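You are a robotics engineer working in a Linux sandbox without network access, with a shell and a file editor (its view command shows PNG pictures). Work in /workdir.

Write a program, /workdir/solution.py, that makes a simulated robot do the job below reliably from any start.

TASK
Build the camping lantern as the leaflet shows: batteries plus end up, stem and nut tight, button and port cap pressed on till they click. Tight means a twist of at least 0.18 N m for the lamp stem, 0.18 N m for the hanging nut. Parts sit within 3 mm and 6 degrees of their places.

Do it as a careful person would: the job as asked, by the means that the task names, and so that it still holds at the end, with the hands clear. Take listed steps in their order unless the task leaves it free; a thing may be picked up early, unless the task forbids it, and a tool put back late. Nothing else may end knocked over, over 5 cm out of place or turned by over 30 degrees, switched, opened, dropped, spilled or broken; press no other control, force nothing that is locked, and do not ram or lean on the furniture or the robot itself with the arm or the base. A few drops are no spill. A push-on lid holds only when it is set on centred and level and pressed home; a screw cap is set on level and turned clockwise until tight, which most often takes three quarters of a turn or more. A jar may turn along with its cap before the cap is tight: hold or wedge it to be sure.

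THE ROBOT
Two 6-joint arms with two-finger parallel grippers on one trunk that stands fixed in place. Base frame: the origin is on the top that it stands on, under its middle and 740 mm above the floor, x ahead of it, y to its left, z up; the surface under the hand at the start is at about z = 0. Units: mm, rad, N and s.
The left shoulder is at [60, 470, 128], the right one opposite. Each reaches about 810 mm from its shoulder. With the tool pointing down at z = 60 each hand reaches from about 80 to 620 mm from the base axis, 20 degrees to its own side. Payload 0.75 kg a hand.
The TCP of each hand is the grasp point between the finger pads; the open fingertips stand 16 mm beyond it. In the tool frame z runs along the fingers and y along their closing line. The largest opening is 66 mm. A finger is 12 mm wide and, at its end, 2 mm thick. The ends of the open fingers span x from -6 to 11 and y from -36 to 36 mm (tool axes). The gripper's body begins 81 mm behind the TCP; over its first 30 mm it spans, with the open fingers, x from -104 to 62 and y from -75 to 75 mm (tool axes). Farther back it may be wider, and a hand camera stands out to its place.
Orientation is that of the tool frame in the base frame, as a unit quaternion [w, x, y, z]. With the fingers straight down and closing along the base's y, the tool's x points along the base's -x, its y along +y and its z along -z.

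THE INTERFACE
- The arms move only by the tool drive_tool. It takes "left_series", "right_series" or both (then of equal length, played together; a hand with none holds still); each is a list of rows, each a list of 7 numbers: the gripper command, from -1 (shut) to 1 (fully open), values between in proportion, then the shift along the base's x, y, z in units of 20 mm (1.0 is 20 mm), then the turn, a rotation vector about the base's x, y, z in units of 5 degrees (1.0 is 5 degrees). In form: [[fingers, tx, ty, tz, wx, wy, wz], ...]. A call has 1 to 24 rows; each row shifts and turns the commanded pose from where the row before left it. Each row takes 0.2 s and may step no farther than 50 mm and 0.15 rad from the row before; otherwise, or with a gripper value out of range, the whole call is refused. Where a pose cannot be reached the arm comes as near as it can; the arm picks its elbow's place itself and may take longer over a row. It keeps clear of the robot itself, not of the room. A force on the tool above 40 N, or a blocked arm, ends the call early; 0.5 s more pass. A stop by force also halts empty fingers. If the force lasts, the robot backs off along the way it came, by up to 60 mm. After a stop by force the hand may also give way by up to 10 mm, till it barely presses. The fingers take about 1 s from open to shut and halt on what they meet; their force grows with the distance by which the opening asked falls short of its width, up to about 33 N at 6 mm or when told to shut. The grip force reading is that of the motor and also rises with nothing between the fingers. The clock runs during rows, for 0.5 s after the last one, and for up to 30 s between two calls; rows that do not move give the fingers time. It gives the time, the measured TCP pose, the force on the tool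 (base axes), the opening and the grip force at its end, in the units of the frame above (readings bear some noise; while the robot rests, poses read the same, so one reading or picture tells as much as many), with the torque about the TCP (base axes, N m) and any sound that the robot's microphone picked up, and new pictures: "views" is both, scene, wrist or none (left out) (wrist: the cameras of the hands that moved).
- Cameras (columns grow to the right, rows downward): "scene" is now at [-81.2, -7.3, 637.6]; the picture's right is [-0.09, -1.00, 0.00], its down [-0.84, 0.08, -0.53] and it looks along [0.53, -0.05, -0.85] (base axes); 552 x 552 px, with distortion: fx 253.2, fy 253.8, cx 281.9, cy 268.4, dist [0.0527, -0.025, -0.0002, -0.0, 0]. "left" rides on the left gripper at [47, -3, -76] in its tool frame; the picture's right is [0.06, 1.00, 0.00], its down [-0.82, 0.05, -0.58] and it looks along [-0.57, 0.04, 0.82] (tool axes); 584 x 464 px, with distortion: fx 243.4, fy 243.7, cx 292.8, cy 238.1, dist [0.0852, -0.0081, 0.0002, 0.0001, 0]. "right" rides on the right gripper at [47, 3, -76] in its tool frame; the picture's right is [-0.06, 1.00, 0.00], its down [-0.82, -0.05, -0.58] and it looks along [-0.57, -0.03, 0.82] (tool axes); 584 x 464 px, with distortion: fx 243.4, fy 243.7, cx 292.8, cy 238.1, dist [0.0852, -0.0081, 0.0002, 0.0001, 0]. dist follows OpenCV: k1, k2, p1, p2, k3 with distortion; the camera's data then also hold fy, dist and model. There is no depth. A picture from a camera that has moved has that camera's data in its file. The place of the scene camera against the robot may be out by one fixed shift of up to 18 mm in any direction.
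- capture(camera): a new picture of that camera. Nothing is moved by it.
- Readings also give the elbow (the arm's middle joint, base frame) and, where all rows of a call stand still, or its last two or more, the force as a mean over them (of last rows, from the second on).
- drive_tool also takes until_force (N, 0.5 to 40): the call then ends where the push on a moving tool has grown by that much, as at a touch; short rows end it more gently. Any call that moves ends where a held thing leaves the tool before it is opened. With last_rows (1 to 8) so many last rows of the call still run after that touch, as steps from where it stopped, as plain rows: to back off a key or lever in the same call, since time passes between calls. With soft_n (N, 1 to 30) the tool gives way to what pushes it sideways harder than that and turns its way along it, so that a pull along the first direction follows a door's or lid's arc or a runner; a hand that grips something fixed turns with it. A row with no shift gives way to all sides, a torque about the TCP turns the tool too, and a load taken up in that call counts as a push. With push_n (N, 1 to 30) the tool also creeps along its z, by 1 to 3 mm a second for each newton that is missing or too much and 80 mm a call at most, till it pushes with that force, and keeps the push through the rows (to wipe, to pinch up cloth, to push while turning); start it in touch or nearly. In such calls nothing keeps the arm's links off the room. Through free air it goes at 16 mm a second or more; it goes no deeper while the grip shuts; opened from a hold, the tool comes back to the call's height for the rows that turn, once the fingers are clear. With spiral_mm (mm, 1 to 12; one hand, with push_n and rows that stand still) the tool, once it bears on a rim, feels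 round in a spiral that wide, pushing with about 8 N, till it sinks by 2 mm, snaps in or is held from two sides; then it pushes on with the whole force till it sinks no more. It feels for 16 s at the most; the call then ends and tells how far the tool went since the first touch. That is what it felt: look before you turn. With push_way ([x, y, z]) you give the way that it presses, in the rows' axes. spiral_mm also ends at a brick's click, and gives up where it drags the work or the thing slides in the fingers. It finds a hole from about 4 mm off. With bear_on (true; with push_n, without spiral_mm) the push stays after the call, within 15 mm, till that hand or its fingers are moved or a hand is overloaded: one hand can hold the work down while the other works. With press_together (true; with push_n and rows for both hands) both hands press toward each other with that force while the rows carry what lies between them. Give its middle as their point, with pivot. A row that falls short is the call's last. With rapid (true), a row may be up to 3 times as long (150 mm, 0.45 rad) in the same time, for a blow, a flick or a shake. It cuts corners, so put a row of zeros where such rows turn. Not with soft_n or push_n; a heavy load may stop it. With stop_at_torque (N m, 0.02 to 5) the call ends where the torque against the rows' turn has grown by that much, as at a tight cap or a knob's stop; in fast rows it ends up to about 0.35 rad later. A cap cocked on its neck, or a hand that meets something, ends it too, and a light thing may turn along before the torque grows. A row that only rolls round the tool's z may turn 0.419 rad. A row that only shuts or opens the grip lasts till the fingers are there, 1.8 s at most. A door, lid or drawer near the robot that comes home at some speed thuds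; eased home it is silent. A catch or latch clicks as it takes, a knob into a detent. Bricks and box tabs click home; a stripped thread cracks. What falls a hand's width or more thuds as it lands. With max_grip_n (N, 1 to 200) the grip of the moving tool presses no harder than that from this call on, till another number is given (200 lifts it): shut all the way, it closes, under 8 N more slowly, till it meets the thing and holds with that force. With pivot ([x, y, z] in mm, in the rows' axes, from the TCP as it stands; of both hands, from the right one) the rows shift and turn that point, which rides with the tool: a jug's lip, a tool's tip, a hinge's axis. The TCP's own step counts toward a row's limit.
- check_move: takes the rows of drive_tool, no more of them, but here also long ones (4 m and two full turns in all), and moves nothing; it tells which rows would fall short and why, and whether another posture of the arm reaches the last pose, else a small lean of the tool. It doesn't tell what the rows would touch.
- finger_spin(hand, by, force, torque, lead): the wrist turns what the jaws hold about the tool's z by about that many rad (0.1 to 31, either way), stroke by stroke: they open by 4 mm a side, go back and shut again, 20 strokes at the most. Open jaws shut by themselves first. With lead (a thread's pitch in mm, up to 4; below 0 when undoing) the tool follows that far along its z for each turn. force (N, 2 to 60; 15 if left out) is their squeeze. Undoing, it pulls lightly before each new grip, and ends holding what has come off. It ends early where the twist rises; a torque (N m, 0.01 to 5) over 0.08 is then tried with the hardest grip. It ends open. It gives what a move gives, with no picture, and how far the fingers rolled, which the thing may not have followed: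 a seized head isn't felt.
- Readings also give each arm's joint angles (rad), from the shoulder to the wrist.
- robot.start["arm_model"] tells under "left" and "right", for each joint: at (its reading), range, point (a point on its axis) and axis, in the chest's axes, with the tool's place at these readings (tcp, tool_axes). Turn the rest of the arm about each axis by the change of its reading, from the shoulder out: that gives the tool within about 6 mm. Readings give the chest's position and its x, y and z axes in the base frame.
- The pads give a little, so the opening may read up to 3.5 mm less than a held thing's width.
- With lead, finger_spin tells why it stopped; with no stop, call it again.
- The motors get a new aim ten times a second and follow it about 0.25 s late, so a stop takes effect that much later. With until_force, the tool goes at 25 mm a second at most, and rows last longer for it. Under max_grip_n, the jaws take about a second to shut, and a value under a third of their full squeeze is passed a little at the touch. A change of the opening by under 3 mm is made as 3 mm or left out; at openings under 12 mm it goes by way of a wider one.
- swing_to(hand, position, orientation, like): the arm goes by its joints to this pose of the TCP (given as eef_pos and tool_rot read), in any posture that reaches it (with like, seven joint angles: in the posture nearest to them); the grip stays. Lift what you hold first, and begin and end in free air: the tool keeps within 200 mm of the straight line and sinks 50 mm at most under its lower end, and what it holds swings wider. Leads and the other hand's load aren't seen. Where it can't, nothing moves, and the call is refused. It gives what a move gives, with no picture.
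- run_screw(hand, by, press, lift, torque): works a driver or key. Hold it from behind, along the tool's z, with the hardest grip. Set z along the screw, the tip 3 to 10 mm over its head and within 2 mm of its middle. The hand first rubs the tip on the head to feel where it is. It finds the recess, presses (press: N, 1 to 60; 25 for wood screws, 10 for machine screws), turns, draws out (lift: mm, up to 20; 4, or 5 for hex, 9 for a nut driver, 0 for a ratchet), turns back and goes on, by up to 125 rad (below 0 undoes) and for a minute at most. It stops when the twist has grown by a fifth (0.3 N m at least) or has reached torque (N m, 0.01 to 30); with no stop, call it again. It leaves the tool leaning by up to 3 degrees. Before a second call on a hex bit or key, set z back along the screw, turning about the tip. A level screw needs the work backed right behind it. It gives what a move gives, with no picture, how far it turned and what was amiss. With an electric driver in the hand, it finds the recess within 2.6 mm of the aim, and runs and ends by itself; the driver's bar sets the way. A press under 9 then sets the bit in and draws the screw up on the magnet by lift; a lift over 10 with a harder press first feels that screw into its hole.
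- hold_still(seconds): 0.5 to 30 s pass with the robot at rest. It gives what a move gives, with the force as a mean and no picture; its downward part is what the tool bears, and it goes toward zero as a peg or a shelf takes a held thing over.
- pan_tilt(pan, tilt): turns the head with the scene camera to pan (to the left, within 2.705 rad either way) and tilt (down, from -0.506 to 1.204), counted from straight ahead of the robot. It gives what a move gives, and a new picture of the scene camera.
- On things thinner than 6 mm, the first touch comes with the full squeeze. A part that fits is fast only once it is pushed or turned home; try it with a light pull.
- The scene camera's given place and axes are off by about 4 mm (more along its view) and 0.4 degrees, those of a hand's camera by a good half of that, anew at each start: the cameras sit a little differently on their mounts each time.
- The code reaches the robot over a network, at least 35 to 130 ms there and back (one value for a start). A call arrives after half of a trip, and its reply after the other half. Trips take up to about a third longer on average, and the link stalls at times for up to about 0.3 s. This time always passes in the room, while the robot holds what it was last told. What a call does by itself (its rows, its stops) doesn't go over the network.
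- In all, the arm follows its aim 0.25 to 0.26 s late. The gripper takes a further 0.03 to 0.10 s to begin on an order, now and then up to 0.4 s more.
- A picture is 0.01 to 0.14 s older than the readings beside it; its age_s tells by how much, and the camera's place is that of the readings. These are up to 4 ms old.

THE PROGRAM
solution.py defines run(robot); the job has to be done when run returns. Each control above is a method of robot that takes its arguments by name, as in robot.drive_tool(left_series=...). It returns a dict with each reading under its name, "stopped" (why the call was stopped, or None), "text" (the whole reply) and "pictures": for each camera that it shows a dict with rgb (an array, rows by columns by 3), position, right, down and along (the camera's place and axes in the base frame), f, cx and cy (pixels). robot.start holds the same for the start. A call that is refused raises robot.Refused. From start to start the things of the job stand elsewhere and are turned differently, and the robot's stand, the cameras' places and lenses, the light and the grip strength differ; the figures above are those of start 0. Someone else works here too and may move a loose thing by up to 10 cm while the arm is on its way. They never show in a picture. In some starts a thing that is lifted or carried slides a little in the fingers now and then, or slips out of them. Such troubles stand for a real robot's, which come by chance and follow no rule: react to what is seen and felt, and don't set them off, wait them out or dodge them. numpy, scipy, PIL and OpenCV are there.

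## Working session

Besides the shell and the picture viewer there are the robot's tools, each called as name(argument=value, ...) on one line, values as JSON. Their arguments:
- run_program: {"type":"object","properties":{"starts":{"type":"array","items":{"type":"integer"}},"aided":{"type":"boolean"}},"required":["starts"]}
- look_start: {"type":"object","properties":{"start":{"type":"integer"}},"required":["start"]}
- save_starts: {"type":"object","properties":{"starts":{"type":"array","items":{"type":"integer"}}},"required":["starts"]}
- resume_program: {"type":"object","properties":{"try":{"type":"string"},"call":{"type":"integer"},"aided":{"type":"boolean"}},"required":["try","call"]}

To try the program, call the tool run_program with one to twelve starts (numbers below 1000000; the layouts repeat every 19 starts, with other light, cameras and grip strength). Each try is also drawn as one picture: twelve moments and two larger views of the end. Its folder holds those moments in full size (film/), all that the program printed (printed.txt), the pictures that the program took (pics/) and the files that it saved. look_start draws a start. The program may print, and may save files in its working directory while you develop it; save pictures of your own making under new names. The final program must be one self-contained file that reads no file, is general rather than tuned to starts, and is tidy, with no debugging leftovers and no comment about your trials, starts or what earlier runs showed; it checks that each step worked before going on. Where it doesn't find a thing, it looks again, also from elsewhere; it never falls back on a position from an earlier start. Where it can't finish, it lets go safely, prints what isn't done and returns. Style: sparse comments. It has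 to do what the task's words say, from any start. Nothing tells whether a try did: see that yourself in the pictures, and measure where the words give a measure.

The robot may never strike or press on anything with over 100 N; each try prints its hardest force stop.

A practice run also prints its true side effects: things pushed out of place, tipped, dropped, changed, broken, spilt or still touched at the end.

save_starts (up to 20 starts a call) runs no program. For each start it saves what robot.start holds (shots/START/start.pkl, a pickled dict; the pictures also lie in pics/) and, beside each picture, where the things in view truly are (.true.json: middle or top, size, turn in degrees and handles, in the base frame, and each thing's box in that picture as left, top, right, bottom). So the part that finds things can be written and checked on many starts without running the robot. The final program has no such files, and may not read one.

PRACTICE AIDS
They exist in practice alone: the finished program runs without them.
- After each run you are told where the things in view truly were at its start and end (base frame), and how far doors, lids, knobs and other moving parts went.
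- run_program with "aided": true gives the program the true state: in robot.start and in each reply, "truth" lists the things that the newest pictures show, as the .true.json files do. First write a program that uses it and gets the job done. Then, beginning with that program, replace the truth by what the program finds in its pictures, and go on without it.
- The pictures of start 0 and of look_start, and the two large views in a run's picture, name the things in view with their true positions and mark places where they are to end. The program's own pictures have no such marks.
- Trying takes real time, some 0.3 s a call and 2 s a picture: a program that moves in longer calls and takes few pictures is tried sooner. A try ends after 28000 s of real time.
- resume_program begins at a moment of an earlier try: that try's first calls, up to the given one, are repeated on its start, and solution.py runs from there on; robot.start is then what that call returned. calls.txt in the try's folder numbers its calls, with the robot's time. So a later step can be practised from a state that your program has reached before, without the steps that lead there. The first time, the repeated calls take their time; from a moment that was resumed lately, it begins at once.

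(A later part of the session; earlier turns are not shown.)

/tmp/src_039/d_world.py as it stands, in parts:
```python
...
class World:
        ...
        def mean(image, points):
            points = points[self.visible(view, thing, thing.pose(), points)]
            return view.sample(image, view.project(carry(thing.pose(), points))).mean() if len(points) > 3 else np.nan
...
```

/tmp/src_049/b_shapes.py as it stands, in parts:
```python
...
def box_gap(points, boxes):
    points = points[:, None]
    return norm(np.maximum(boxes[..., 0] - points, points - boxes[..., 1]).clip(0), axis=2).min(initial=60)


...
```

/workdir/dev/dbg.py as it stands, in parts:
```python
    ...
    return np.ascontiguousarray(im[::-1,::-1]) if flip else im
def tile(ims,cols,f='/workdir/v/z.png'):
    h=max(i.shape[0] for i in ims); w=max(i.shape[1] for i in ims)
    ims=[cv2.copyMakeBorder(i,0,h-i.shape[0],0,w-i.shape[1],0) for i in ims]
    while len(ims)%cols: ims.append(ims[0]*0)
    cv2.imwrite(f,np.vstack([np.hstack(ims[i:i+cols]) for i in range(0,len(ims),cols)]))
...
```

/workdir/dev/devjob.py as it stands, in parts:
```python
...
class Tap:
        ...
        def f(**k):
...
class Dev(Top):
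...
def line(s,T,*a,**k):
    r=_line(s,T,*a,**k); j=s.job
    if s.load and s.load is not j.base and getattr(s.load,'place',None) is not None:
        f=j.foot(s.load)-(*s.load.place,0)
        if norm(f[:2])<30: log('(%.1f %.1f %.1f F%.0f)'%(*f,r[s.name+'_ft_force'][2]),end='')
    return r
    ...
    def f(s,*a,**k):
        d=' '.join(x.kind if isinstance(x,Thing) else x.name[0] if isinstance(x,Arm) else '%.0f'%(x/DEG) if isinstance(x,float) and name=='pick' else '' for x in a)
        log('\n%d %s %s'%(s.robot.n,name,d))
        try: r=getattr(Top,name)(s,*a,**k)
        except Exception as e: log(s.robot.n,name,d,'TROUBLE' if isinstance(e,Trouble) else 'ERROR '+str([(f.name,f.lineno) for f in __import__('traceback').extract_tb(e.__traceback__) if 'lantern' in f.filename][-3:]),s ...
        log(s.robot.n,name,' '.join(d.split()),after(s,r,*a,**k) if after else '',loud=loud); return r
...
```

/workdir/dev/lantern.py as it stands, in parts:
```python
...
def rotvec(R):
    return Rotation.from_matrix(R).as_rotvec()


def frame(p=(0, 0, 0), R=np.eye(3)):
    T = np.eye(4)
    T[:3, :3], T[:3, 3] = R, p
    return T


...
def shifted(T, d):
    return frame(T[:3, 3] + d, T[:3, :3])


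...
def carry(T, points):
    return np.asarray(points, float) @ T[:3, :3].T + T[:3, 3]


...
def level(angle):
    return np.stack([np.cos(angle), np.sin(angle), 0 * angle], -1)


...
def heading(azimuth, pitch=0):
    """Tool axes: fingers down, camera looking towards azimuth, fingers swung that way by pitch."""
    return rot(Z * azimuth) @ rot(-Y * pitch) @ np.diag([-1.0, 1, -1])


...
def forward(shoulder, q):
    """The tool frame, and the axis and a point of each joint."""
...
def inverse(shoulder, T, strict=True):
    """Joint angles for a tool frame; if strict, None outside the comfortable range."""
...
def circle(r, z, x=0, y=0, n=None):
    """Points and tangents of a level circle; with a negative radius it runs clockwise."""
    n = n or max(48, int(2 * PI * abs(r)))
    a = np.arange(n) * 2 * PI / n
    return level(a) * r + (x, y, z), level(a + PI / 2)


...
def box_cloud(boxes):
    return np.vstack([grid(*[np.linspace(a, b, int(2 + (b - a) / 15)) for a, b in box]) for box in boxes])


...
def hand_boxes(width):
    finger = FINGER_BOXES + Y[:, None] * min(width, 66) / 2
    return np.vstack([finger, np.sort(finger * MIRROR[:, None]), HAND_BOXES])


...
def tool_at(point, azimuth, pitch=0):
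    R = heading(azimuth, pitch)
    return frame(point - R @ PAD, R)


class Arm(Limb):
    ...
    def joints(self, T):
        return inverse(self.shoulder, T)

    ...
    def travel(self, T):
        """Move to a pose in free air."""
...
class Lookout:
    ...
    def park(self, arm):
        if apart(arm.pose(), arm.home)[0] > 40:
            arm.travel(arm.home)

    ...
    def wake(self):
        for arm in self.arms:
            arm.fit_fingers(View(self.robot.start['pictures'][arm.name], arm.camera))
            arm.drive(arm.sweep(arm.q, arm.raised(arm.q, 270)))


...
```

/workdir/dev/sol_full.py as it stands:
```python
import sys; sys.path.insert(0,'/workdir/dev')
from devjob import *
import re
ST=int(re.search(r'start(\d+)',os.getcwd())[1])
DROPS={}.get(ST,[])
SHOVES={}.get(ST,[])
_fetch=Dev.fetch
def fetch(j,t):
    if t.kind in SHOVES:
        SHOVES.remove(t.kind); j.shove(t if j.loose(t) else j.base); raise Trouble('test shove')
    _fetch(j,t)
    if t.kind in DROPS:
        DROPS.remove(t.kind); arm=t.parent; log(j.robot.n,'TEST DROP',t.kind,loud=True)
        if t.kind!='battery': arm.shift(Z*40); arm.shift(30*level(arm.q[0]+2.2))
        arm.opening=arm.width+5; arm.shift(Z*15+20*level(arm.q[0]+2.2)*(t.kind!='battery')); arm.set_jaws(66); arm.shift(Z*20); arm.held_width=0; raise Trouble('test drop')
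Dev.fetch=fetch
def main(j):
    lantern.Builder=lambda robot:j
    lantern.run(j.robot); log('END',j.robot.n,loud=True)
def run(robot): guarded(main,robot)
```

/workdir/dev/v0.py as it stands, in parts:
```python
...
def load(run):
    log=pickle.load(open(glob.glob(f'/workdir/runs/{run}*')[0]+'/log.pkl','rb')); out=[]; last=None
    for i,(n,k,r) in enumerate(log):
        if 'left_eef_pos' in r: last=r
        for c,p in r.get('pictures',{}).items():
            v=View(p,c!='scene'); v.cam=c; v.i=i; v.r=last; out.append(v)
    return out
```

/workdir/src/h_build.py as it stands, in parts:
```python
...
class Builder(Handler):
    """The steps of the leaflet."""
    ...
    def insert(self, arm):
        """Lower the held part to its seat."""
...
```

```bash
cd /workdir/dev; cat > /tmp/k2.py <<'E'
import sys; sys.path.insert(0,'/workdir/dev')
from devjob import *
rows=pickle.load(open('/tmp/k1.pkl','rb'))
out=[]
for run,n,bad,R,z,p,w,T,sh in rows:
    sh=sh+128*Z; q=inverse(sh,T,False)
    U=frame(sh,rot(Z*q[0])@rot(Y*q[1]))
    o=[]
    for width in (w,66):
        C=box_cloud(hand_boxes(width)); P=carry(inv(U)@T,C)
        d=norm(P-Z*P[:,2:].clip(0,300),axis=1); i=d.argmin(); o+=[round(d[i]),P[i].round(),C[i].round()]
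    out.append((o[0],run,n,'BAD' if bad else '',w,o[1:4],q[1:].round(2),round(R)))
for o in sorted(out,key=lambda o:o[0]):
    if o[3] or o[0]<105: print(*o[:5],*o[5],*o[6:])
E
python /tmp/k2.py | sed 's/  */ /g'; cat ../runs/003_start0/printed.txt | tail -5 | cut -c1-900
```

```text
78 038_start27 87 BAD 66.0 [ 73. 4. -27.] [ 23. 65. -27.] 78 [-0.5 2.5 -0.19 1.42 -0.62] 77
79 038_start27 92 BAD 66.0 [ 74. 3. -27.] [ 23. 65. -27.] 79 [-0.5 2.5 -0.2 1.41 -0.63] 78
81 039_start104 1010 66.0 [81. 11. 53.] [10. 39. 16.] 81 [-1.14 2.26 -0. 2.02 -1.03] 999
82 039_start104 942 66.0 [82. -3. 52.] [ 10. -39. 16.] 82 [-1.11 2.25 -0.01 2. 1.28] 999
82 039_start104 1158 66.0 [79. 23. 50.] [10. 33. 16.] 82 [-1.17 2.27 0.01 2.05 -0.64] 999
84 038_start19 51 BAD 65.7 [ 76. -14. -32.] [ 62. 24. -72.] 84 [-0.64 2.65 -0.01 1.1 -0.57] 81
85 039_start104 1047 66.0 [85. -1. 42.] [-5. 39. 16.] 85 [-1.05 2.25 0.01 1.96 -1.78] 999
85 039_start104 1121 66.0 [85. -1. 46.] [ 2. 39. 16.] 85 [-1.09 2.25 0. 1.98 -1.54] 999
87 038_start27 112 BAD 66.0 [ 80. 18. -29.] [ 23. 65. -27.] 87 [-0.47 2.49 -0.16 1.43 -0.48] 87
89 038_start19 49 65.7 [ 84. -15. -26.] [ 62. 24. -72.] 89 [-0.65 2.61 -0.01 1.15 -0.58] 83
89 039_start104 1086 66.0 [85. 28. 42.] [10. 33. 16.] 89 [-1.16 2.26 0. 2.04 -0.37] 999
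90 038_start102 378 45.1 [ 83. 4. -37.] [ 62. 24. -102.] 90 [-0.54 2.72 0. 0.84 -0.32] 90
90 038_start102 379 45.1 [ 78. 2. -46.] [ 62. 24. -102.] 90 [-0.48 2.75 0. 0.75 -0.34] 90
90 038_start102 381 45.1 [ 76. 2. -48.] [ 62. 24. -102.] 90 [-0.47 2.76 0.02 0.73 -0.36] 90
90 038_start102 382 26.9 [ 76. 3. -48.] [ 62. 24. -102.] 90 [-0.47 2.76 0.02 0.73 -0.35] 90
90 039_start104 1160 66.0 [ 87. -21. 61.] [ 10. -39. 16.] 90 [-1.14 2.22 0. 2.07 0.74] 999
90 041_start58 1293 65.8 [89. 12. 27.] [ -5. -39. 16.] 90 [-0.94 2.26 -0.09 1.96 2.57] 999
90 041_start58 1344 65.8 [89. 12. 27.] [ -5. -39. 16.] 90 [-0.93 2.26 -0.09 1.95 2.58] 999
91 036_start8 100 33.7 [ 88. -5. -23.] [ 62. -12. -72.] 91 [-0.26 2.6 0.04 1.18 0.04] 91
91 039_start104 994 66.0 [ 89. -16. 63.] [ 10. -39. 16.] 91 [-1.14 2.21 0. 2.07 0.9 ] 999
91 040_start108 894 66.0 [91. 3. 27.] [ -5. -39. 16.] 91 [-0.89 2.25 -0.13 1.95 2.51] 999
92 036_start8 101 33.7 [ 87. -6. -31.] [ 62. -12. -72.] 92 [-0.21 2.62 0.03 1.12 0.04] 91
92 038_start102 376 66.0 [ 82. 3. -41.] [ 62. 24. -92.] 92 [-0.56 2.7 -0. 0.88 -0.32] 90
92 038_start27 107 BAD 66.0 [ 74. 36. -40.] [ 23. 65. -27.] 92 [-0.59 2.53 -0.06 1.36 -0.47] 78
92 038_start36 601 65.6 [ 82. -36. -18.] [ 18. -76. -94.] 92 [-0.23 2.66 -0.83 1.3 2.42] 92
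92 039_start104 1066 66.0 [ 90. -17. 62.] [ 10. -39. 16.] 92 [-1.14 2.21 0. 2.06 0.87] 999
93 036_start8 98 65.6 [ 91. -4. -17.] [ 62. -12. -72.] 93 [-0.28 2.58 0.04 1.22 0.04] 92
93 036_start8 103 33.7 [ 87. -5. -33.] [ 62. -12. -72.] 93 [-0.21 2.62 0.03 1.1 0.04] 92
93 038_start103 60 BAD 65.8 [93. -4. -6.] [ 62. -12. -72.] 93 [-0.34 2.56 0.03 1.3 0.05] 90
93 038_start36 603 BAD 65.6 [ 84. -37. -18.] [ 5. -76. -108.] 93 [-0.1 2.7 -0.88 1.18 2.52] 92
93 038_start36 608 65.6 [ 83. -37. -16.] [ 18. -76. -94.] 93 [-0.23 2.66 -0.83 1.3 2.39] 93
93 038_start36 610 BAD 65.6 [ 84. -37. -19.] [ 5. -76. -108.] 93 [-0.1 2.7 -0.89 1.18 2.53] 92
93 040_start108 893 66.0 [93. -0. 26.] [ -5. -39. 16.] 93 [-0.87 2.24 -0.12 1.92 2.34] 999
93 040_start55 330 65.5 [93. -6. 21.] [-5. 39. 16.] 93 [-0.93 2.25 0.13 1.94 -2.64] 999
94 036_start8 104 33.7 [ 87. -5. -34.] [ 62. -12. -72.] 94 [-0.19 2.62 0.04 1.1 0.03] 92
94 036_start8 105 16.2 [ 87. -5. -35.] [ 62. -12. -72.] 94 [-0.19 2.62 0.04 1.09 0.03] 92
94 038_start102 383 26.9 [ 86. 2. -38.] [ 62. 24. -72.] 94 [-0.64 2.63 -0. 1.04 -0.33] 89
94 049_start143 767 66.0 [ 93. -10. 19.] [-5. 39. 16.] 94 [-0.9 2.26 0.1 1.91 -2.53] 999
95 038_start27 97 BAD 66.0 [95. 1. 6.] [ 62. 24. -72.] 95 [-0.58 2.53 -0.03 1.37 -0.29] 76
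95 040_start108 1116 66.0 [ 92. -24. 29.] [-5. 39. 16.] 95 [-0.91 2.25 0.05 1.98 -2.69] 999
95 049_start143 439 66.0 [ 94. -18. 21.] [-5. 39. 16.] 95 [-0.91 2.25 0.08 1.95 -2.75] 999
95 049_start143 787 66.0 [94. 16. 28.] [ -5. -39. 16.] 95 [-0.91 2.24 -0.08 1.96 2.61] 999
96 039_start104 1106 66.0 [92. 27. 49.] [10. 33. 16.] 96 [-1.16 2.23 0. 2.07 -0.38] 999
97 038_start19 56 65.7 [ 88. -3. -39.] [ 62. 0. -72.] 97 [-0.38 2.63 -0.01 1.06 -0.03] 97
97 049_start143 537 66.0 [ 96. -11. 21.] [-5. 39. 16.] 97 [-0.89 2.24 0.09 1.92 -2.54] 999
98 038_start102 374 66.0 [ 91. -0. -36.] [ 62. 24. -72.] 98 [-0.65 2.61 -0.02 1.05 -0.34] 91
98 038_start103 411 31.9 [ 94. -22. -19.] [-130. -25. -96.] 98 [-0.15 2.49 0. 0.82 2.78] 98
98 039_start104 957 66.0 [94. 27. 61.] [10. 39. 16.] 98 [-1.15 2.2 0.02 2.07 -0.71] 999
98 039_start104 1214 66.0 [93. 31. 45.] [10. 33. 16.] 98 [-1.17 2.23 -0. 2.07 -0.17] 999
98 040_start108 984 66.0 [98. 11. 51.] [ 10. -39. 16.] 98 [-0.81 2.19 0.2 2.04 0.63] 999
98 049_start143 742 66.0 [ 97. -15. 24.] [-5. 39. 16.] 98 [-0.91 2.23 0.09 1.96 -2.72] 999
99 038_start101 405 44.8 [ 90. 6. -42.] [ 62. 0. -102.] 99 [-0.54 2.72 0.09 0.8 -0.07] 99
99 038_start103 408 49.1 [ 96. -22. -15.] [-130. -25. -96.] 99 [-0.16 2.48 0.01 0.85 2.78] 99
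99 038_start103 410 49.1 [ 94. -22. -19.] [-130. -25. -96.] 99 [-0.15 2.49 -0. 0.83 2.78] 99
99 039_start104 1161 66.0 [98. 14. 71.] [ -5. -39. 16.] 99 [-1.1 2.16 -0.01 2.1 2.1 ] 999
100 036_start8 86 BAD 65.6 [100. -4. 8.] [ 62. -12. -72.] 100 [-0.4 2.52 0.04 1.4 0.05] 89
100 038_start19 58 40.7 [ 89. 9. -44.] [ 62. 12. -72.] 100 [-0.36 2.63 -0.01 1.01 -0.04] 100
101 038_start101 403 65.7 [ 94. -6. -38.] [ 62. -12. -102.] 101 [-0.56 2.7 0.08 0.84 -0.05] 100
101 038_start101 406 44.8 [ 88. 6. -50.] [ 62. 0. -102.] 101 [-0.47 2.74 0.09 0.72 -0.06] 101
101 038_start101 408 44.8 [ 86. 6. -53.] [ 62. 0. -102.] 101 [-0.47 2.75 0.09 0.69 -0.06] 101
101 038_start101 409 44.8 [ 86. 6. -53.] [ 62. 0. -102.] 101 [-0.46 2.75 0.09 0.69 -0.06] 101
101 038_start101 410 27.0 [ 86. 5. -53.] [ 62. 0. -102.] 101 [-0.46 2.75 0.08 0.69 -0.06] 101
101 040_start108 944 66.0 [100. -8. 20.] [-5. 39. 16.] 101 [-0.84 2.23 0.11 1.92 -2.56] 999
101 040_start108 945 66.0 [100. -8. 19.] [-5. 39. 16.] 101 [-0.84 2.23 0.11 1.91 -2.58] 999
101 040_start108 1021 66.0 [101. -8. 18.] [-5. 39. 16.] 101 [-0.83 2.23 0.11 1.9 -2.56] 999
101 040_start108 1168 66.0 [101. -8. 20.] [-5. 39. 16.] 101 [-0.84 2.23 0.11 1.91 -2.56] 999
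102 036_start8 84 65.6 [102. -4. 12.] [ 62. -12. -72.] 102 [-0.42 2.51 0.03 1.42 0.06] 88
102 036_start8 91 BAD 65.6 [102. -6. 10.] [ 62. -12. -72.] 102 [-0.41 2.51 0.03 1.4 0.04] 90
102 036_start8 96 65.6 [102. -5. 9.] [ 62. -12. -72.] 102 [-0.41 2.51 0.03 1.4 0.04] 90
102 036_start8 106 16.2 [101. -5. 6.] [ 62. -12. -72.] 102 [-0.38 2.52 0.04 1.38 0.03] 92
102 038_start103 407 49.1 [ 99. -22. 6.] [-130. -25. -96.] 102 [-0.23 2.44 -0. 0.97 2.79] 98
102 038_start19 59 40.7 [ 92. -2. -45.] [ 62. 0. -82.] 102 [-0.31 2.66 -0.01 0.94 -0.02] 100
103 038_start103 405 66.0 [101. -22. 11.] [-130. -25. -96.] 103 [-0.25 2.43 0. 1.01 2.78] 97
103 038_start19 61 40.7 [ 91. 9. -47.] [ 62. 12. -82.] 103 [-0.3 2.67 -0. 0.91 -0.04] 100
103 038_start19 62 22.4 [ 91. 9. -47.] [ 62. 12. -82.] 103 [-0.3 2.67 -0. 0.91 -0.04] 100
103 038_start19 63 22.4 [101. 9. -19.] [ 62. 12. -72.] 103 [-0.47 2.56 -0.01 1.2 -0.04] 99
103 049_start141 115 66.0 [98. 33. 90.] [-130. 25. -96.] 103 [-0.02 2.4 0.24 1.46 -2.92] 113
103 049_start141 119 66.0 [ 99. -27. 90.] [-130. -25. -96.] 103 [-0.01 2.39 -0.18 1.46 2.91] 118
103 049_start141 169 BAD 66.0 [100. -26. 94.] [-130. -25. -96.] 103 [-0.02 2.38 -0.17 1.48 2.9 ] 118
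104 038_start103 58 65.8 [104. -4. 9.] [ 62. -12. -72.] 104 [-0.39 2.51 0.04 1.4 0.05] 93
104 049_start141 155 66.0 [98. 35. 89.] [-130. 25. -96.] 104 [-0.01 2.4 0.24 1.45 -2.91] 113
104 049_start141 159 66.0 [100. -27. 91.] [-130. -25. -96.] 104 [-0.01 2.38 -0.17 1.47 2.9 ] 120
106 049_start141 141 BAD 66.0 [103. -24. 101.] [-130. -25. -96.] 106 [-0.04 2.37 -0.17 1.52 2.91] 115
107 038_start27 102 BAD 66.0 [107. 5. 13.] [ 62. 12. -72.] 107 [-0.41 2.49 -0.01 1.42 -0.08] 93
107 049_start141 146 BAD 66.0 [102. -30. 97.] [-130. -25. -96.] 107 [-0.02 2.38 -0.18 1.5 2.88] 117
113 038_start22 224 BAD 65.5 [ 94. -28. -55.] [ 23. 65. -40.] 113 [-0.23 2.55 -0.51 1.27 -0.2 ] 108
115 049_start141 132 BAD 34.0 [102. -11. -53.] [ 10. -17. 16.] 118 [-0.1 2.37 0.03 1.61 -0. ] 111
116 049_start141 110 BAD 34.0 [105. -15. -48.] [ 14. -18. 6.] 119 [-0.11 2.39 0.02 1.58 -0.01] 110
119 039_start105 257 BAD 65.6 [102. -16. -60.] [ 14. -34. 6.] 119 [-0.28 2.41 0.08 1.51 0.09] 115
119 039_start46 90 BAD 65.5 [ 99. 29. -59.] [14. 34. 6.] 119 [-0.25 2.42 -0.02 1.51 -0.07] 112
120 039_start105 217 BAD 65.6 [102. -15. -61.] [ 14. -34. 6.] 120 [-0.28 2.41 0.08 1.5 0.09] 111
121 039_start105 229 BAD 65.6 [103. -16. -61.] [ 14. -34. 6.] 121 [-0.27 2.41 0.08 1.5 0.07] 113
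121 039_start105 243 BAD 65.6 [103. -17. -61.] [ 14. -34. 6.] 121 [-0.28 2.41 0.07 1.5 0.08] 112
121 039_start105 250 BAD 65.6 [103. -18. -61.] [ 14. -34. 6.] 121 [-0.27 2.41 0.07 1.5 0.07] 113
121 039_start105 264 BAD 65.6 [103. -17. -61.] [ 14. -34. 6.] 121 [-0.27 2.41 0.08 1.5 0.07] 112
122 039_start105 236 BAD 65.6 [105. -15. -60.] [ 14. -34. 6.] 122 [-0.26 2.4 0.08 1.51 0.09] 114
124 039_start105 222 BAD 65.6 [111. -16. -52.] [ 18. -35. -8.] 124 [-0.26 2.42 0.09 1.47 0.09] 114
head pan, tilt: [-0.093, 1.012]
left [300. 300. 300.] err [ -1.  174.1   1.6] [-0.9  0.   0.2] None [-5.3, -0.3, -8.7] 19.9 0.44
left [300. 300. 300.] err [ -1.  174.1   1.6] [-0.9  0.   0.2] None [-6.0, -1.0, -8.0] 20.7 0.42
{'stopped': None, 'text': 'left hand would fall short: row 1 (row 1: joint 5 at its end (1 is at the shoulder); short by 163.0 mm and 0.0 rad; no clear posture reaches the last pose from here)', 'left hand would fall short': 'row 1 (row 1: joint 5 at its end (1 is at the shoulder); short by 163.0 mm and 0.0 rad; no clear posture reaches the last pose from here)', 'pictures': {}}
dict_keys(['stopped', 'text', 'taken', 'pictures']) taken
```

```bash
cd /workdir
cat > solution.py <<'E'
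import sys; sys.path.insert(0,'/workdir/dev')
from devjob import *
def run(robot):
    j=Builder(robot); arm=j.arms[1]; j.wake()
    for a in j.arms: j.park(a)
    arm.travel(tool_at(np.array([260,-330,230.]),0.6))
    rng=np.random.default_rng(1); out=[]; t0=time.time()
    aim=forward(arm.shoulder,arm.q+arm.lag)[0]
    while len(out)<2500 and time.time()-t0<600:
        b=rng.uniform(-0.3,2.0); r=rng.uniform(100,210); z=rng.uniform(5,130) if rng.random()<.75 else rng.uniform(130,300)
        az=b+(rng.uniform(-2.9,2.9) if rng.random()<.6 else rng.normal(0,.5)); pitch=rng.uniform(-45,50)*DEG
        T=frame(arm.shoulder*(1,1,0)+r*level(b)+Z*z,heading(az,pitch)); q=arm.joints(T)
        if q is None: continue
        P=carry(T,HAND_CLOUD)-arm.shoulder; R=np.hypot(P[:,0],P[:,1]).min()
        if R>135 or R<60: continue
        mid=frame(arm.shoulder*(1,1,0)+280*level(b)+Z*150,heading(az,0))
        w=rng.choice([0,34,66]); rows=[]
        for A,B in((aim,mid),(mid,T)):
            rows.append([w/33-1,*map(float,np.r_[(B-A)[:3,3],rotvec(B[:3,:3]@A[:3,:3].T)]/ROW)])
        try: text=robot.check_move(right_series=rows)['text']
        except robot.Refused as e: text='REFUSED '+str(e)
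        out.append((T,q,w,text))
    pickle.dump(out,open('probe.pkl','wb')); print(len(out),time.time()-t0)
    for o in out[:8]: print(o[2],o[3])
E
```

```text
(no output)
```

run_program(starts=[141])

```text
start 141: the program ran to its end; ended at 242 s after 2506 calls; force stops 0; side effects: none; picture: runs/050_start141/film.png
truly, at the start (base frame, mm): lantern base middle [218.0, -64.0, 50.0], turned 30.0 degrees; large battery middle [335.0, 142.0, 25.0], turned 40.0 degrees; guard rod middle [215.0, 266.0, 88.0], turned -89.0 degrees; large battery middle [421.0, -12.0, 25.0], turned 60.0 degrees; guard rod middle [258.0, 267.0, 88.0], turned -89.0 degrees; large battery middle [171.0, 132.0, 25.0], turned -79.0 degrees; guard rod middle [301.0, 268.0, 88.0], turned -89.0 degrees; large battery middle [494.0, 284.0, 25.0], turned 106.0 degrees; guard rod middle [344.0, 268.0, 88.0], turned -89.0 degrees; battery cover middle [274.0, 403.0, 23.0], turned 42.0 degrees; diffuser tube middle [397.0, 94.0, 37.0], turned -145.0 degrees; globe seal middle [195.0, -286.0, 4.0], turned -55.0 degrees; lantern globe middle [538.0, -253.0, 50.0], turned -83.0 degrees; reflector disc middle [321.0, -296.0, 12.0], turned 87.0 degrees; lantern hood middle [473.0, -426.0, 20.0], turned 5.0 degrees; lamp stem middle [400.0, 269.0, 76.0], turned -89.0 degrees
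truly, at the end (base frame, mm): lantern base middle [218.0, -64.0, 50.0], turned 30.0 degrees; large battery middle [335.0, 142.0, 25.0], turned 40.0 degrees; guard rod middle [215.0, 266.0, 88.0], turned -89.0 degrees; large battery middle [421.0, -12.0, 25.0], turned 60.0 degrees; guard rod middle [258.0, 267.0, 88.0], turned -89.0 degrees; large battery middle [171.0, 132.0, 25.0], turned -79.0 degrees; guard rod middle [301.0, 268.0, 88.0], turned -89.0 degrees; large battery middle [494.0, 284.0, 25.0], turned 106.0 degrees; guard rod middle [344.0, 268.0, 88.0], turned -89.0 degrees; battery cover middle [274.0, 403.0, 23.0], turned 42.0 degrees; diffuser tube middle [397.0, 94.0, 37.0], turned -145.0 degrees; globe seal middle [195.0, -286.0, 4.0], turned -55.0 degrees; lantern globe middle [538.0, -253.0, 50.0], turned -83.0 degrees; reflector disc middle [321.0, -296.0, 12.0], turned 87.0 degrees; lantern hood middle [473.0, -426.0, 20.0], turned 5.0 degrees; lamp stem middle [400.0, 269.0, 76.0], turned -89.0 degrees
2500 320.2943580150604
0 every row is in reach
0 every row is in reach
34 every row is in reach
66 every row is in reach
34 right hand would fall short: row 2 (row 2: the arm would meet the robot's body; short by 29.0 mm and 0.017 rad; no clear posture reaches the last pose from here)
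0 right hand would fall short: row 2 (row 2: the arm would meet the robot's body; short by 14.0 mm and 0.035 rad; no clear posture reaches the last pose from here)
0 right hand would fall short: row 2 (row 2: the arm would meet the robot's body; short by 21.0 mm and 0.035 rad; no clear posture reaches the last pose from here)
0 every row is in reach
```

```bash
cd /workdir/dev; cp sol_full.py ../solution.py; cat > /tmp/k3.py <<'E'
import sys; sys.path.insert(0,'/workdir/dev')
from devjob import *
import re,collections
out=pickle.load(open('/workdir/runs/050_start141/probe.pkl','rb'))
print(collections.Counter(re.sub(r'[\d.]+ mm and [\d.]+ rad.*','',o[3])[:110] for o in out))
sh=np.array([60,-470,128.])
data=[(T,q,w,"body" in t) for T,q,w,t in out if "row 2 (row 2: the arm would meet" in t or 'every row' in t]
bad=np.array([d[3] for d in data]); print(len(data),bad.sum())
def best(f,name):
    o=np.argsort(f); err=np.cumsum(~bad[o])+ (bad.sum()-np.cumsum(bad[o])); i=err.argmin()
    print(name,'thr %.1f err %d'%(f[o][i],err[i]),'max bad %.1f'%f[bad].max(),'ok lost',(f[~bad]<f[bad].max()).sum(),'of',(~bad).sum(),'min ok %.1f'%f[~bad].min())
for use in ('w',66):
    for K in KEEP_OUT:
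        best(np.array([box_gap(carry(inv(T),K),hand_boxes(w if use=='w' else 66)) for T,q,w,b in data]),f'keep {use}')
    clouds=[carry(T,box_cloud(hand_boxes(w if use=='w' else 66)))-sh*(1,1,0) for T,q,w,b in data]
    for lo,hi in ((0,128),(40,128),(60,128),(80,128),(100,128),(60,200),(80,200),(80,160),(90,160)):
        best(np.array([norm(P-Z*P[:,2:].clip(lo,hi),axis=1).min() for P in clouds]),f'caps {use} {lo} {hi}')
E
python /tmp/k3.py; grep -n "def box_cloud" -A12 ../src/b_shapes.py; grep -n "def box_gap" -A8 ../src/b_shapes.py
```

```text
Counter({'every row is in reach': 1889, "right hand would fall short: row 2 (row 2: the arm would meet the robot's body; short by ": 545, 'right hand would fall short: row 1, 2 (row 1: joint 6 at its end (1 is at the shoulder); short by ': 66})
2434 545
keep w thr 0.0 err 546 max bad 17.0 ok lost 1375 of 1889 min ok 0.0
keep w thr 0.0 err 542 max bad 28.5 ok lost 1408 of 1889 min ok 0.0
caps w 0 128 thr 84.2 err 368 max bad 124.2 ok lost 1100 of 1889 min ok 61.7
caps w 40 128 thr 84.2 err 368 max bad 124.2 ok lost 1099 of 1889 min ok 61.7
caps w 60 128 thr 84.0 err 372 max bad 125.1 ok lost 1127 of 1889 min ok 61.7
caps w 80 128 thr 84.0 err 375 max bad 129.1 ok lost 1218 of 1889 min ok 61.7
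caps w 100 128 thr 84.0 err 386 max bad 131.8 ok lost 1284 of 1889 min ok 61.7
caps w 60 200 thr 72.0 err 489 max bad 125.1 ok lost 1376 of 1889 min ok 60.1
caps w 80 200 thr 75.9 err 491 max bad 129.1 ok lost 1473 of 1889 min ok 60.1
caps w 80 160 thr 84.1 err 442 max bad 129.1 ok lost 1368 of 1889 min ok 60.3
caps w 90 160 thr 78.0 err 445 max bad 131.8 ok lost 1427 of 1889 min ok 60.3
keep 66 thr 0.0 err 546 max bad 17.0 ok lost 1432 of 1889 min ok 0.0
keep 66 thr 0.0 err 540 max bad 28.5 ok lost 1464 of 1889 min ok 0.0
caps 66 0 128 thr 83.7 err 361 max bad 113.3 ok lost 858 of 1889 min ok 60.0
caps 66 40 128 thr 83.7 err 361 max bad 113.3 ok lost 856 of 1889 min ok 60.0
caps 66 60 128 thr 83.0 err 366 max bad 113.6 ok lost 860 of 1889 min ok 60.0
caps 66 80 128 thr 83.0 err 375 max bad 119.3 ok lost 1018 of 1889 min ok 60.0
caps 66 100 128 thr 83.3 err 391 max bad 125.4 ok lost 1204 of 1889 min ok 60.0
caps 66 60 200 thr 76.0 err 482 max bad 113.6 ok lost 1133 of 1889 min ok 58.7
caps 66 80 200 thr 72.0 err 491 max bad 119.3 ok lost 1303 of 1889 min ok 58.7
caps 66 80 160 thr 78.0 err 441 max bad 119.3 ok lost 1190 of 1889 min ok 58.8
caps 66 90 160 thr 78.0 err 448 max bad 120.9 ok lost 1217 of 1889 min ok 58.8
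38:def box_cloud(boxes):
39-    return np.vstack([grid(*[np.linspace(a, b, int(2 + (b - a) / 15)) for a, b in box]) for box in boxes])
40-
41-
42-class Shape:
43-    """Solids, the sharp edges that a camera sees on them, and points of known colour."""
44-
45-    def __init__(self, cones=(), boxes=(), edges=(), skin=(), belly=(), plain=False):
46-        self.cones = np.array(cones, float).reshape(-1, 6)
47-        self.boxes = np.array(boxes, float).reshape(-1, 3, 2)
48-        self.edge, self.tangent = map(np.vstack, zip(*edges))
49-        self.skin = dict(skin)
50-        self.belly = belly  # radius, height and half-axis of the outer and inner bulge of a glass
33:def box_gap(points, boxes):
34-    points = points[:, None]
35-    return norm(np.maximum(boxes[..., 0] - points, points - boxes[..., 1]).clip(0), axis=2).min(initial=60)
36-
37-
38-def box_cloud(boxes):
39-    return np.vstack([grid(*[np.linspace(a, b, int(2 + (b - a) / 15)) for a, b in box]) for box in boxes])
40-
41-
```

```bash
cd /workdir/dev; cat > /tmp/k4.py <<'E'
import sys; sys.path.insert(0,'/workdir/dev')
from devjob import *
import re,collections
out=pickle.load(open('/workdir/runs/050_start141/probe.pkl','rb'))
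sh=np.array([60,-470,128.])
data=[(T,q,w,"body" in t) for T,q,w,t in out if "row 2 (row 2: the arm would meet" in t or 'every row' in t]
bad=np.array([d[3] for d in data]); W=np.array([d[2] for d in data])
print([(w,bad[W==w].mean().round(2)) for w in (0,34,66)])
F={'room':np.array([inv(frame(sh*(1,1,0)))@T for T,q,w,b in data]),'waist':np.array([inv(frame(sh*(1,1,0),rot(Z*q[0])))@T for T,q,w,b in data]),
 'upper':np.array([inv(frame(sh,rot(Z*q[0])@rot(Y*q[1])))@T for T,q,w,b in data])}
rng=np.random.default_rng(0); left=bad.copy()
def ev(M,x):
    P=np.einsum('nij,kj->kni',M[:,:3,:3],x[:,:3])+M[:,:3,3]; P2=np.einsum('nij,kj->kni',M[:,:3,:3],x[:,:3]*MIRROR)+M[:,:3,3]
    d=np.minimum(norm(P-x[:,None,3:],axis=2),norm(P2-x[:,None,3:],axis=2)); r=d[:,~bad].min(1)
    return (d[:,left]<r[:,None]).sum(1),r,d
for it in range(9):
    best=(0,)
    for name,M in F.items():
      for rep in range(2):
        x=rng.uniform((-130,0,-150,-40,-40,-40),(70,80,20,60,40,180),(1200,6)); s=25
        for g in range(22):
            c,r,d=ev(M,x); top=x[np.argsort(-c)[:12]]; i=c.argmax()
            if c[i]>best[0]: best=(c[i],name,x[i].round(),r[i].round(1),d[i]<r[i])
            x=np.vstack([top,top[rng.integers(0,12,200)]+rng.normal(0,s,(200,6))]); s*=.87
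    left&=~best[4]; print(best[:4],left.sum(),flush=True)
E
time python /tmp/k4.py
```

```text
[(0, 0.22), (34, 0.21), (66, 0.24)]
(316, 'room', array([ -4.,  32., -33.,  20.,   7.,  32.]), 124.3) 229
(65, 'waist', array([ -1., -32.,  25.,  64., -12.,  32.]), 53.3) 164
(40, 'room', array([ 13.,  52., -50., -15., -21.,  11.]), 154.1) 124
(27, 'room', array([  7.,  50., -10.,  42.,  31.,  47.]), 74.4) 97
(25, 'room', array([  0.,  36.,   2., -25.,  78.,  59.]), 52.4) 72
(11, 'room', array([  -4.,   43., -135.,   -1.,   -9.,   60.]), 157.2) 61
(15, 'room', array([17., 22., 10., 64., 40., 69.]), 42.3) 46
(6, 'room', array([ 22.,  49., -11.,  48., -22.,  48.]), 67.4) 40
(5, 'room', array([-14.,  54., -37., -12.,  -5.,  68.]), 111.9) 35
real	4m2.602s
user	3m26.035s
sys	0m23.418s
```

```bash
cd /workdir/dev; cat > /tmp/k5.py <<'E'
import sys; sys.path.insert(0,'/workdir/dev')
from devjob import *
import re,collections
out=pickle.load(open('/workdir/runs/050_start141/probe.pkl','rb'))
sh=np.array([60,-470,128.])
data=[(T,q,w,"body" in t) for T,q,w,t in out if "row 2 (row 2: the arm would meet" in t or 'every row' in t]
bad=np.array([d[3] for d in data])
B=hand_boxes(66); groups={'tips':B[[0,4]],'mid':B[[1,2,5,6]],'root':B[[3,7]],'rail':B[[8]],'hous':B[[10]],'cam':B[[11]]}
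ims=[]; cov=np.zeros(len(data),bool)
for name,b in groups.items():
    C=box_cloud(b); im=np.full((500,400,3),255,np.uint8); free=np.zeros((500,400),np.uint8); RZ=[]
    for T,q,w,bb in data:
        P=carry(T,C)-sh*(1,1,0); rz=np.c_[2*np.hypot(P[:,0],P[:,1]),480-2*P[:,2]].astype(int); rz=rz[(rz[:,0]<400)&(rz[:,1]>=0)&(rz[:,1]<500)]; RZ.append(rz)
    for want,col in((True,(0,0,255)),(False,(0,160,0))):
        for rz,bb in zip(RZ,bad):
            if bb==want:
                for u,v in rz: cv2.circle(im,(int(u),int(v)),1,col,-1)
    for r in range(0,200,20): cv2.line(im,(2*r,0),(2*r,500),(128,128,128)); cv2.putText(im,str(r),(2*r,495),0,.35,(0,0,0))
    for z in range(0,240,20): cv2.line(im,(0,480-2*z),(400,480-2*z),(128,128,128)); cv2.putText(im,str(z),(0,480-2*z),0,.35,(0,0,0))
    cv2.putText(im,name,(30,16),0,.6,(0,0,0),2); ims.append(im)
cv2.imwrite('/workdir/v/z.png',np.vstack([np.hstack(ims[:3]),np.hstack(ims[3:])]))
E
python /tmp/k5.py
```

```text
(no output)
```

View /workdir/v/z.png

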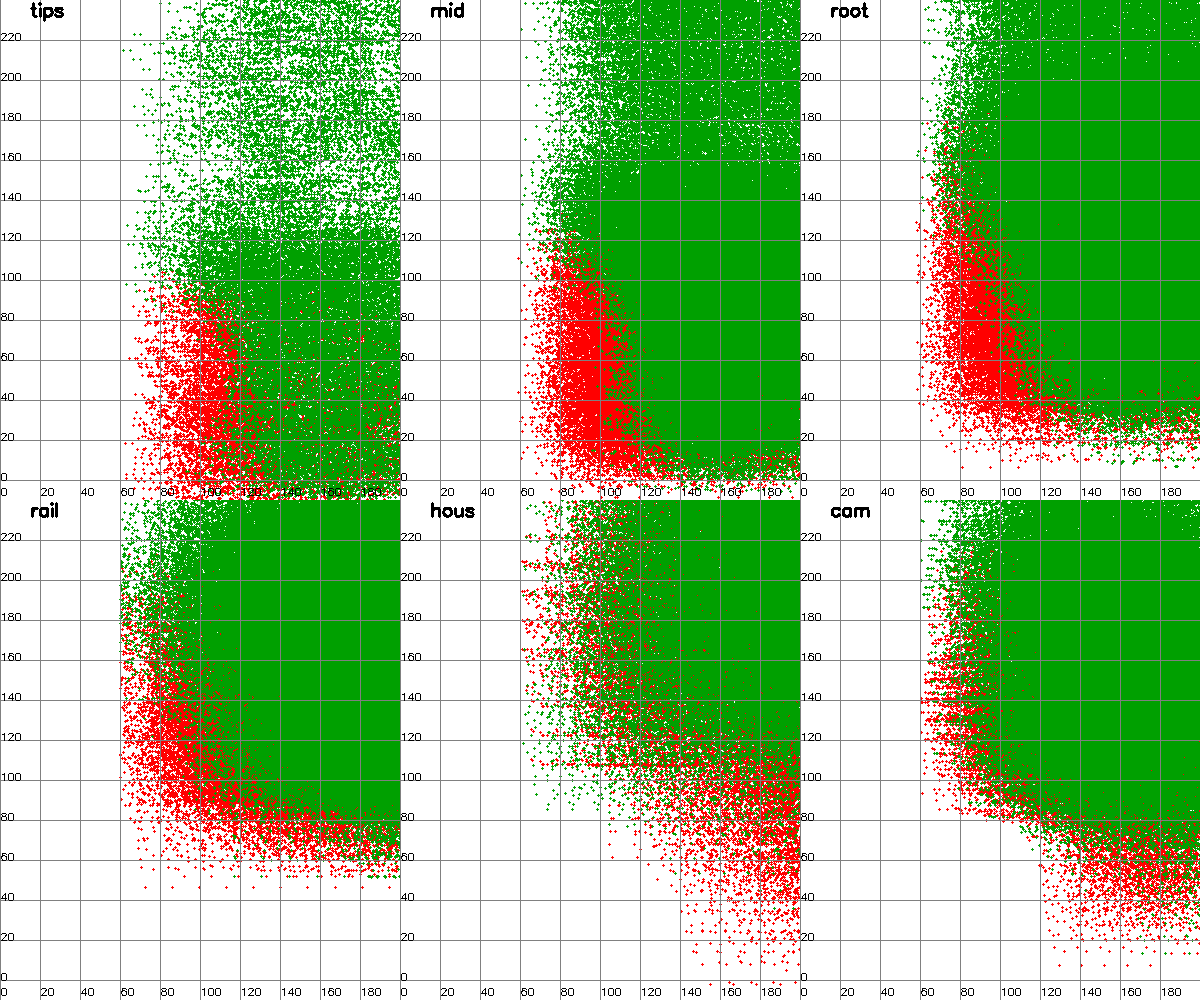

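```bash
cd /workdir/dev; cat > /tmp/k6.py <<'E'
import sys; sys.path.insert(0,'/workdir/dev')
from devjob import *
out=pickle.load(open('/workdir/runs/050_start141/probe.pkl','rb'))
sh=np.array([60,-470,0.])
data=[(T,q,w,"body" in t) for T,q,w,t in out if "row 2 (row 2: the arm would meet" in t or 'every row' in t]
bad=np.array([d[3] for d in data])
def best(f):
    o=np.argsort(f); err=np.cumsum(~bad[o])+ (bad.sum()-np.cumsum(bad[o])); i=err.argmin()
    return err[i],f[o][i].round(1),f[bad].max().round(1),(f[~bad]<f[bad].max()).sum(),f[~bad].min().round(1)
ims=[]
for use in ('w',66):
    Ps=[carry(T,box_cloud(hand_boxes(w if use=='w' else 66)[:9]))-sh for T,q,w,b in data]
    for lo,hi in((0,40),(40,80),(80,100)):
        im=np.full((480,480,3),255,np.uint8)
        for want,col in((True,(0,0,255)),(False,(0,160,0))):
            for P,bb in zip(Ps,bad):
                if bb==want:
                    for x,y,z in P[(P[:,2]>lo)&(P[:,2]<hi)]: cv2.circle(im,(int(2*x+120),int(360-2*y)),1,col,-1)
        for r in range(-60,180,20):
            cv2.line(im,(2*r+120,0),(2*r+120,500),(128,128,128)); cv2.putText(im,str(r),(2*r+120,475),0,.35,(0,0,0))
            cv2.line(im,(0,360-2*r),(480,360-2*r),(128,128,128)); cv2.putText(im,str(r),(0,360-2*r),0,.35,(0,0,0))
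        ims.append(im)
    def sd(P,c): d=P-c; return (norm(d.clip(0),axis=1)+d.max(1).clip(max=0)).min()
    print(use,sorted((best(np.array([sd(P,c) for P in Ps])),c) for c in itertools.product((92,102,112),(92,102,112),(70,80,90)))[:3])
cv2.imwrite('/workdir/v/z.png',np.vstack([np.hstack(ims[:3]),np.hstack(ims[3:])]))
E
python /tmp/k6.py
```

```text
w [((211, -6.7, 23.6, 816, -28.1), (112, 102, 90)), ((212, 2.5, 36.5, 826, -18.1), (102, 92, 80)), ((217, 8.5, 36.5, 746, -14.9), (92, 92, 80))]
66 [((162, -10.0, 6.7, 527, -31.2), (112, 102, 90)), ((162, -9.8, 12.6, 580, -25.4), (112, 92, 90)), ((162, -0.0, 22.5, 634, -21.2), (102, 92, 80))]
```

View /workdir/v/z.png

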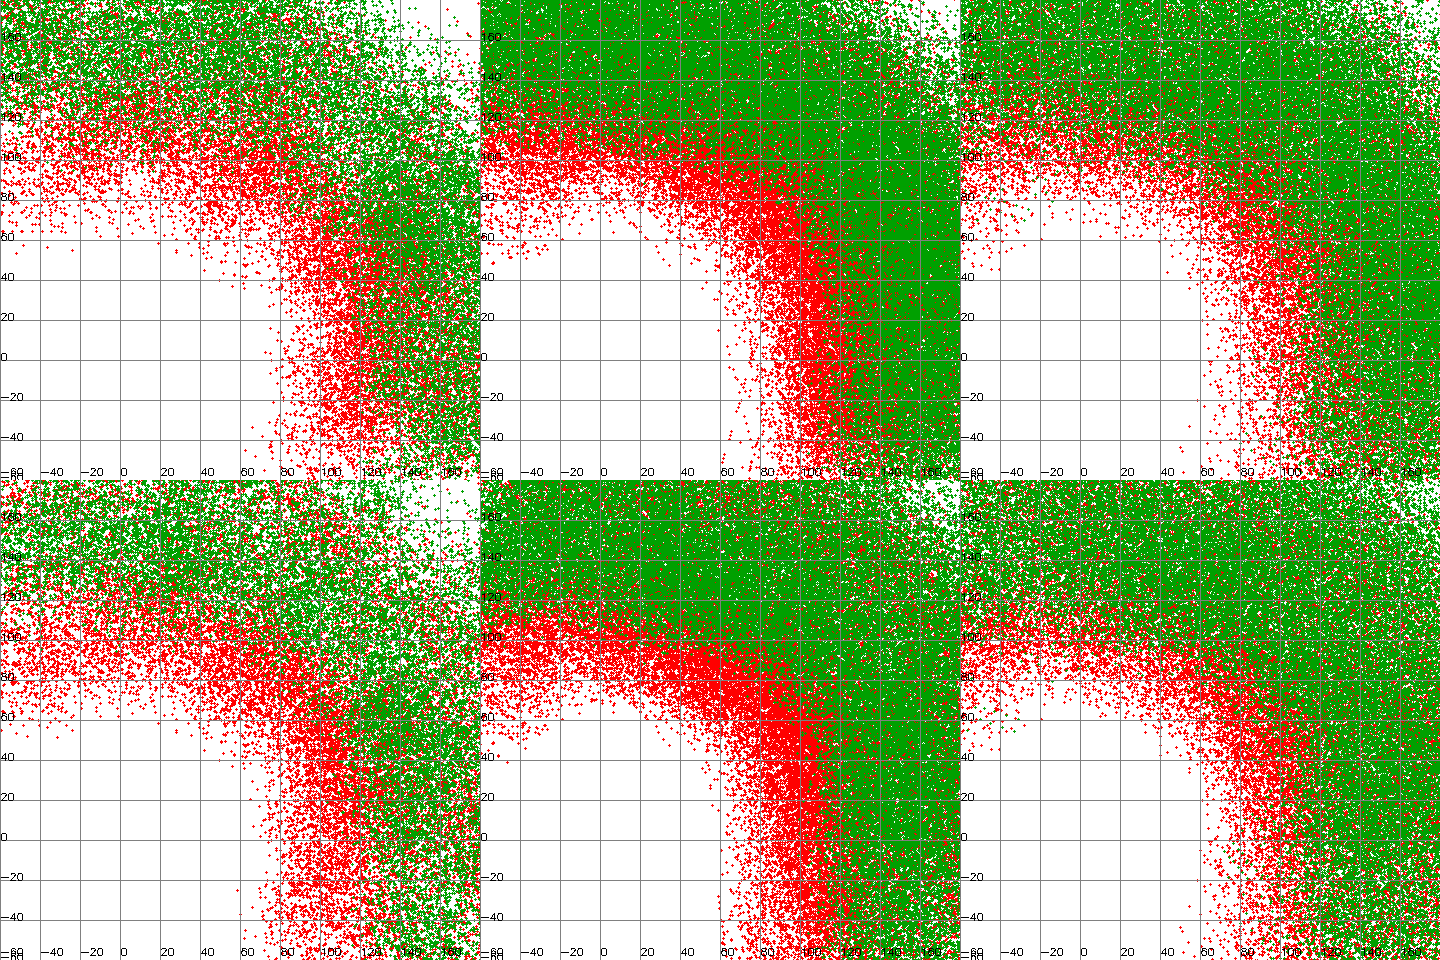

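```bash
cd /workdir/dev; cat > /tmp/k7.py <<'E'
import sys; sys.path.insert(0,'/workdir/dev')
from devjob import *
from scipy.optimize import minimize
out=pickle.load(open('/workdir/runs/050_start141/probe.pkl','rb'))
sh=np.array([60,-470,0.])
data=[(T,q,w,"body" in t) for T,q,w,t in out if "row 2 (row 2: the arm would meet" in t or 'every row' in t]
bad=np.array([d[3] for d in data]); M=np.array([shifted(d[0],-sh) for d in data])
def best(f):
    o=np.argsort(f); err=np.cumsum(~bad[o])+ (bad.sum()-np.cumsum(bad[o])); i=err.argmin()
    return err[i],f[o][i].round(1),f[bad].max().round(1),(f[~bad]<f[bad].max()).sum(),f[~bad].min().round(1)
def sd(P,c): d=P-c; return (norm(d.clip(0),axis=-1)+d.max(-1).clip(max=0))
def model(x):
    S=x[6:].reshape(-1,4); p=np.vstack([S[:,:3],S[:,:3]*MIRROR]); r=np.r_[S[:,3],S[:,3]]
    P=(np.einsum('nij,kj->nki',M[:,:3,:3],p)+M[:,None,:3,3])@rot(x[3:6]/100)
    return (sd(P,x[:3])-r).min(1)
def loss(x): return np.logaddexp(0,np.where(bad,1,-1)*model(x)/1.5).sum()
for S in ([0,40,-20,25],[0,36,5,10, 0,45,-40,25],[15,40,10,5, -15,40,10,5, 0,45,-40,25, 0,60,-90,15]):
    r=minimize(loss,np.r_[102,102,80,0,0,0,S].astype(float),method='BFGS'); print(r.fun.round(),r.x.round(1),best(model(r.x)),flush=True)
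f=model(r.x)
for i in np.argsort(-np.where(bad,f,-f))[:16]: print(bad[i],f[i].round(1),M[i][:3,3].round(),data[i][1].round(2),data[i][2])
E
python /tmp/k7.py
```

```text
609.0 [ 28.2  24.   50.2   8.2  -2.9  -8.2  -0.9  31.8 -31.1 115.4] (135, -3.4, 40.6, 1063, -23.5)
380.0 [ 31.8  24.3  48.5  -3.8   2.6  -3.5   2.3  37.   -1.4  89.3   1.   38.5 -65.2 113.2] (109, 0.8, 30.9, 830, -20.7)
419.0 [ 82.6  71.9  86.4 -12.9   7.8  -9.8  18.   50.5  27.4   2.7  -8.8  51.8   5.   10.9   5.   42.8 -43.4  37.6   1.   85.8 -78.4  17.2] (120, 0.0, 34.4, 919, -21.4)
True 34.4 [152. 120.  16.] [ 0.67 -0.4   2.78  0.01  0.52 -0.02] 0
False -21.4 [-59. 140.  30.] [ 2.06 -0.32  2.64 -0.08  0.97 -0.38] 66
False -18.7 [-77. 189.  12.] [ 2.7   0.11  2.63 -0.92  1.06  2.71] 34
False -17.0 [-57. 150.  48.] [ 1.83 -0.57  2.73  0.1   0.88 -0.7 ] 34
False -16.0 [141.  52.   8.] [ 0.44 -0.23  2.67 -0.09  0.87 -0.32] 66
False -14.5 [-69. 178.  11.] [ 1.67 -0.32  2.76  0.47  0.6  -1.43] 66
False -13.7 [ 71. 108.  11.] [0.83 0.07 2.49 0.11 1.21 0.1 ] 34
False -12.6 [-64. 163.  19.] [ 2.26 -0.11  2.55 -0.32  1.01  2.58] 34
False -12.5 [-55. 123.  83.] [ 2.23 -0.22  2.44 -0.16  1.46  2.9 ] 34
False -11.8 [135.  64.  17.] [ 0.44 -0.42  2.76  0.    0.79 -0.18] 66
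False -11.6 [107. 149.  34.] [ 0.27  0.05  2.54  0.66  1.22 -2.68] 34
False -10.5 [-37. 122.  89.] [ 1.89 -0.48  2.54 -0.01  1.35 -0.03] 0
False -10.1 [165.  64.  19.] [ 0.42 -0.3   2.66 -0.07  0.79  1.88] 34
True 9.9 [  2. 167.  42.] [ 1.68 -0.35  2.61 -0.12  0.98 -0.74] 66
True 9.8 [ 73.  79. 102.] [ 1.12 -0.27  2.46 -0.16  1.6  -0.21] 66
True 9.1 [-48. 152.  71.] [ 1.77 -0.51  2.6   0.1   1.09  1.12] 66
```

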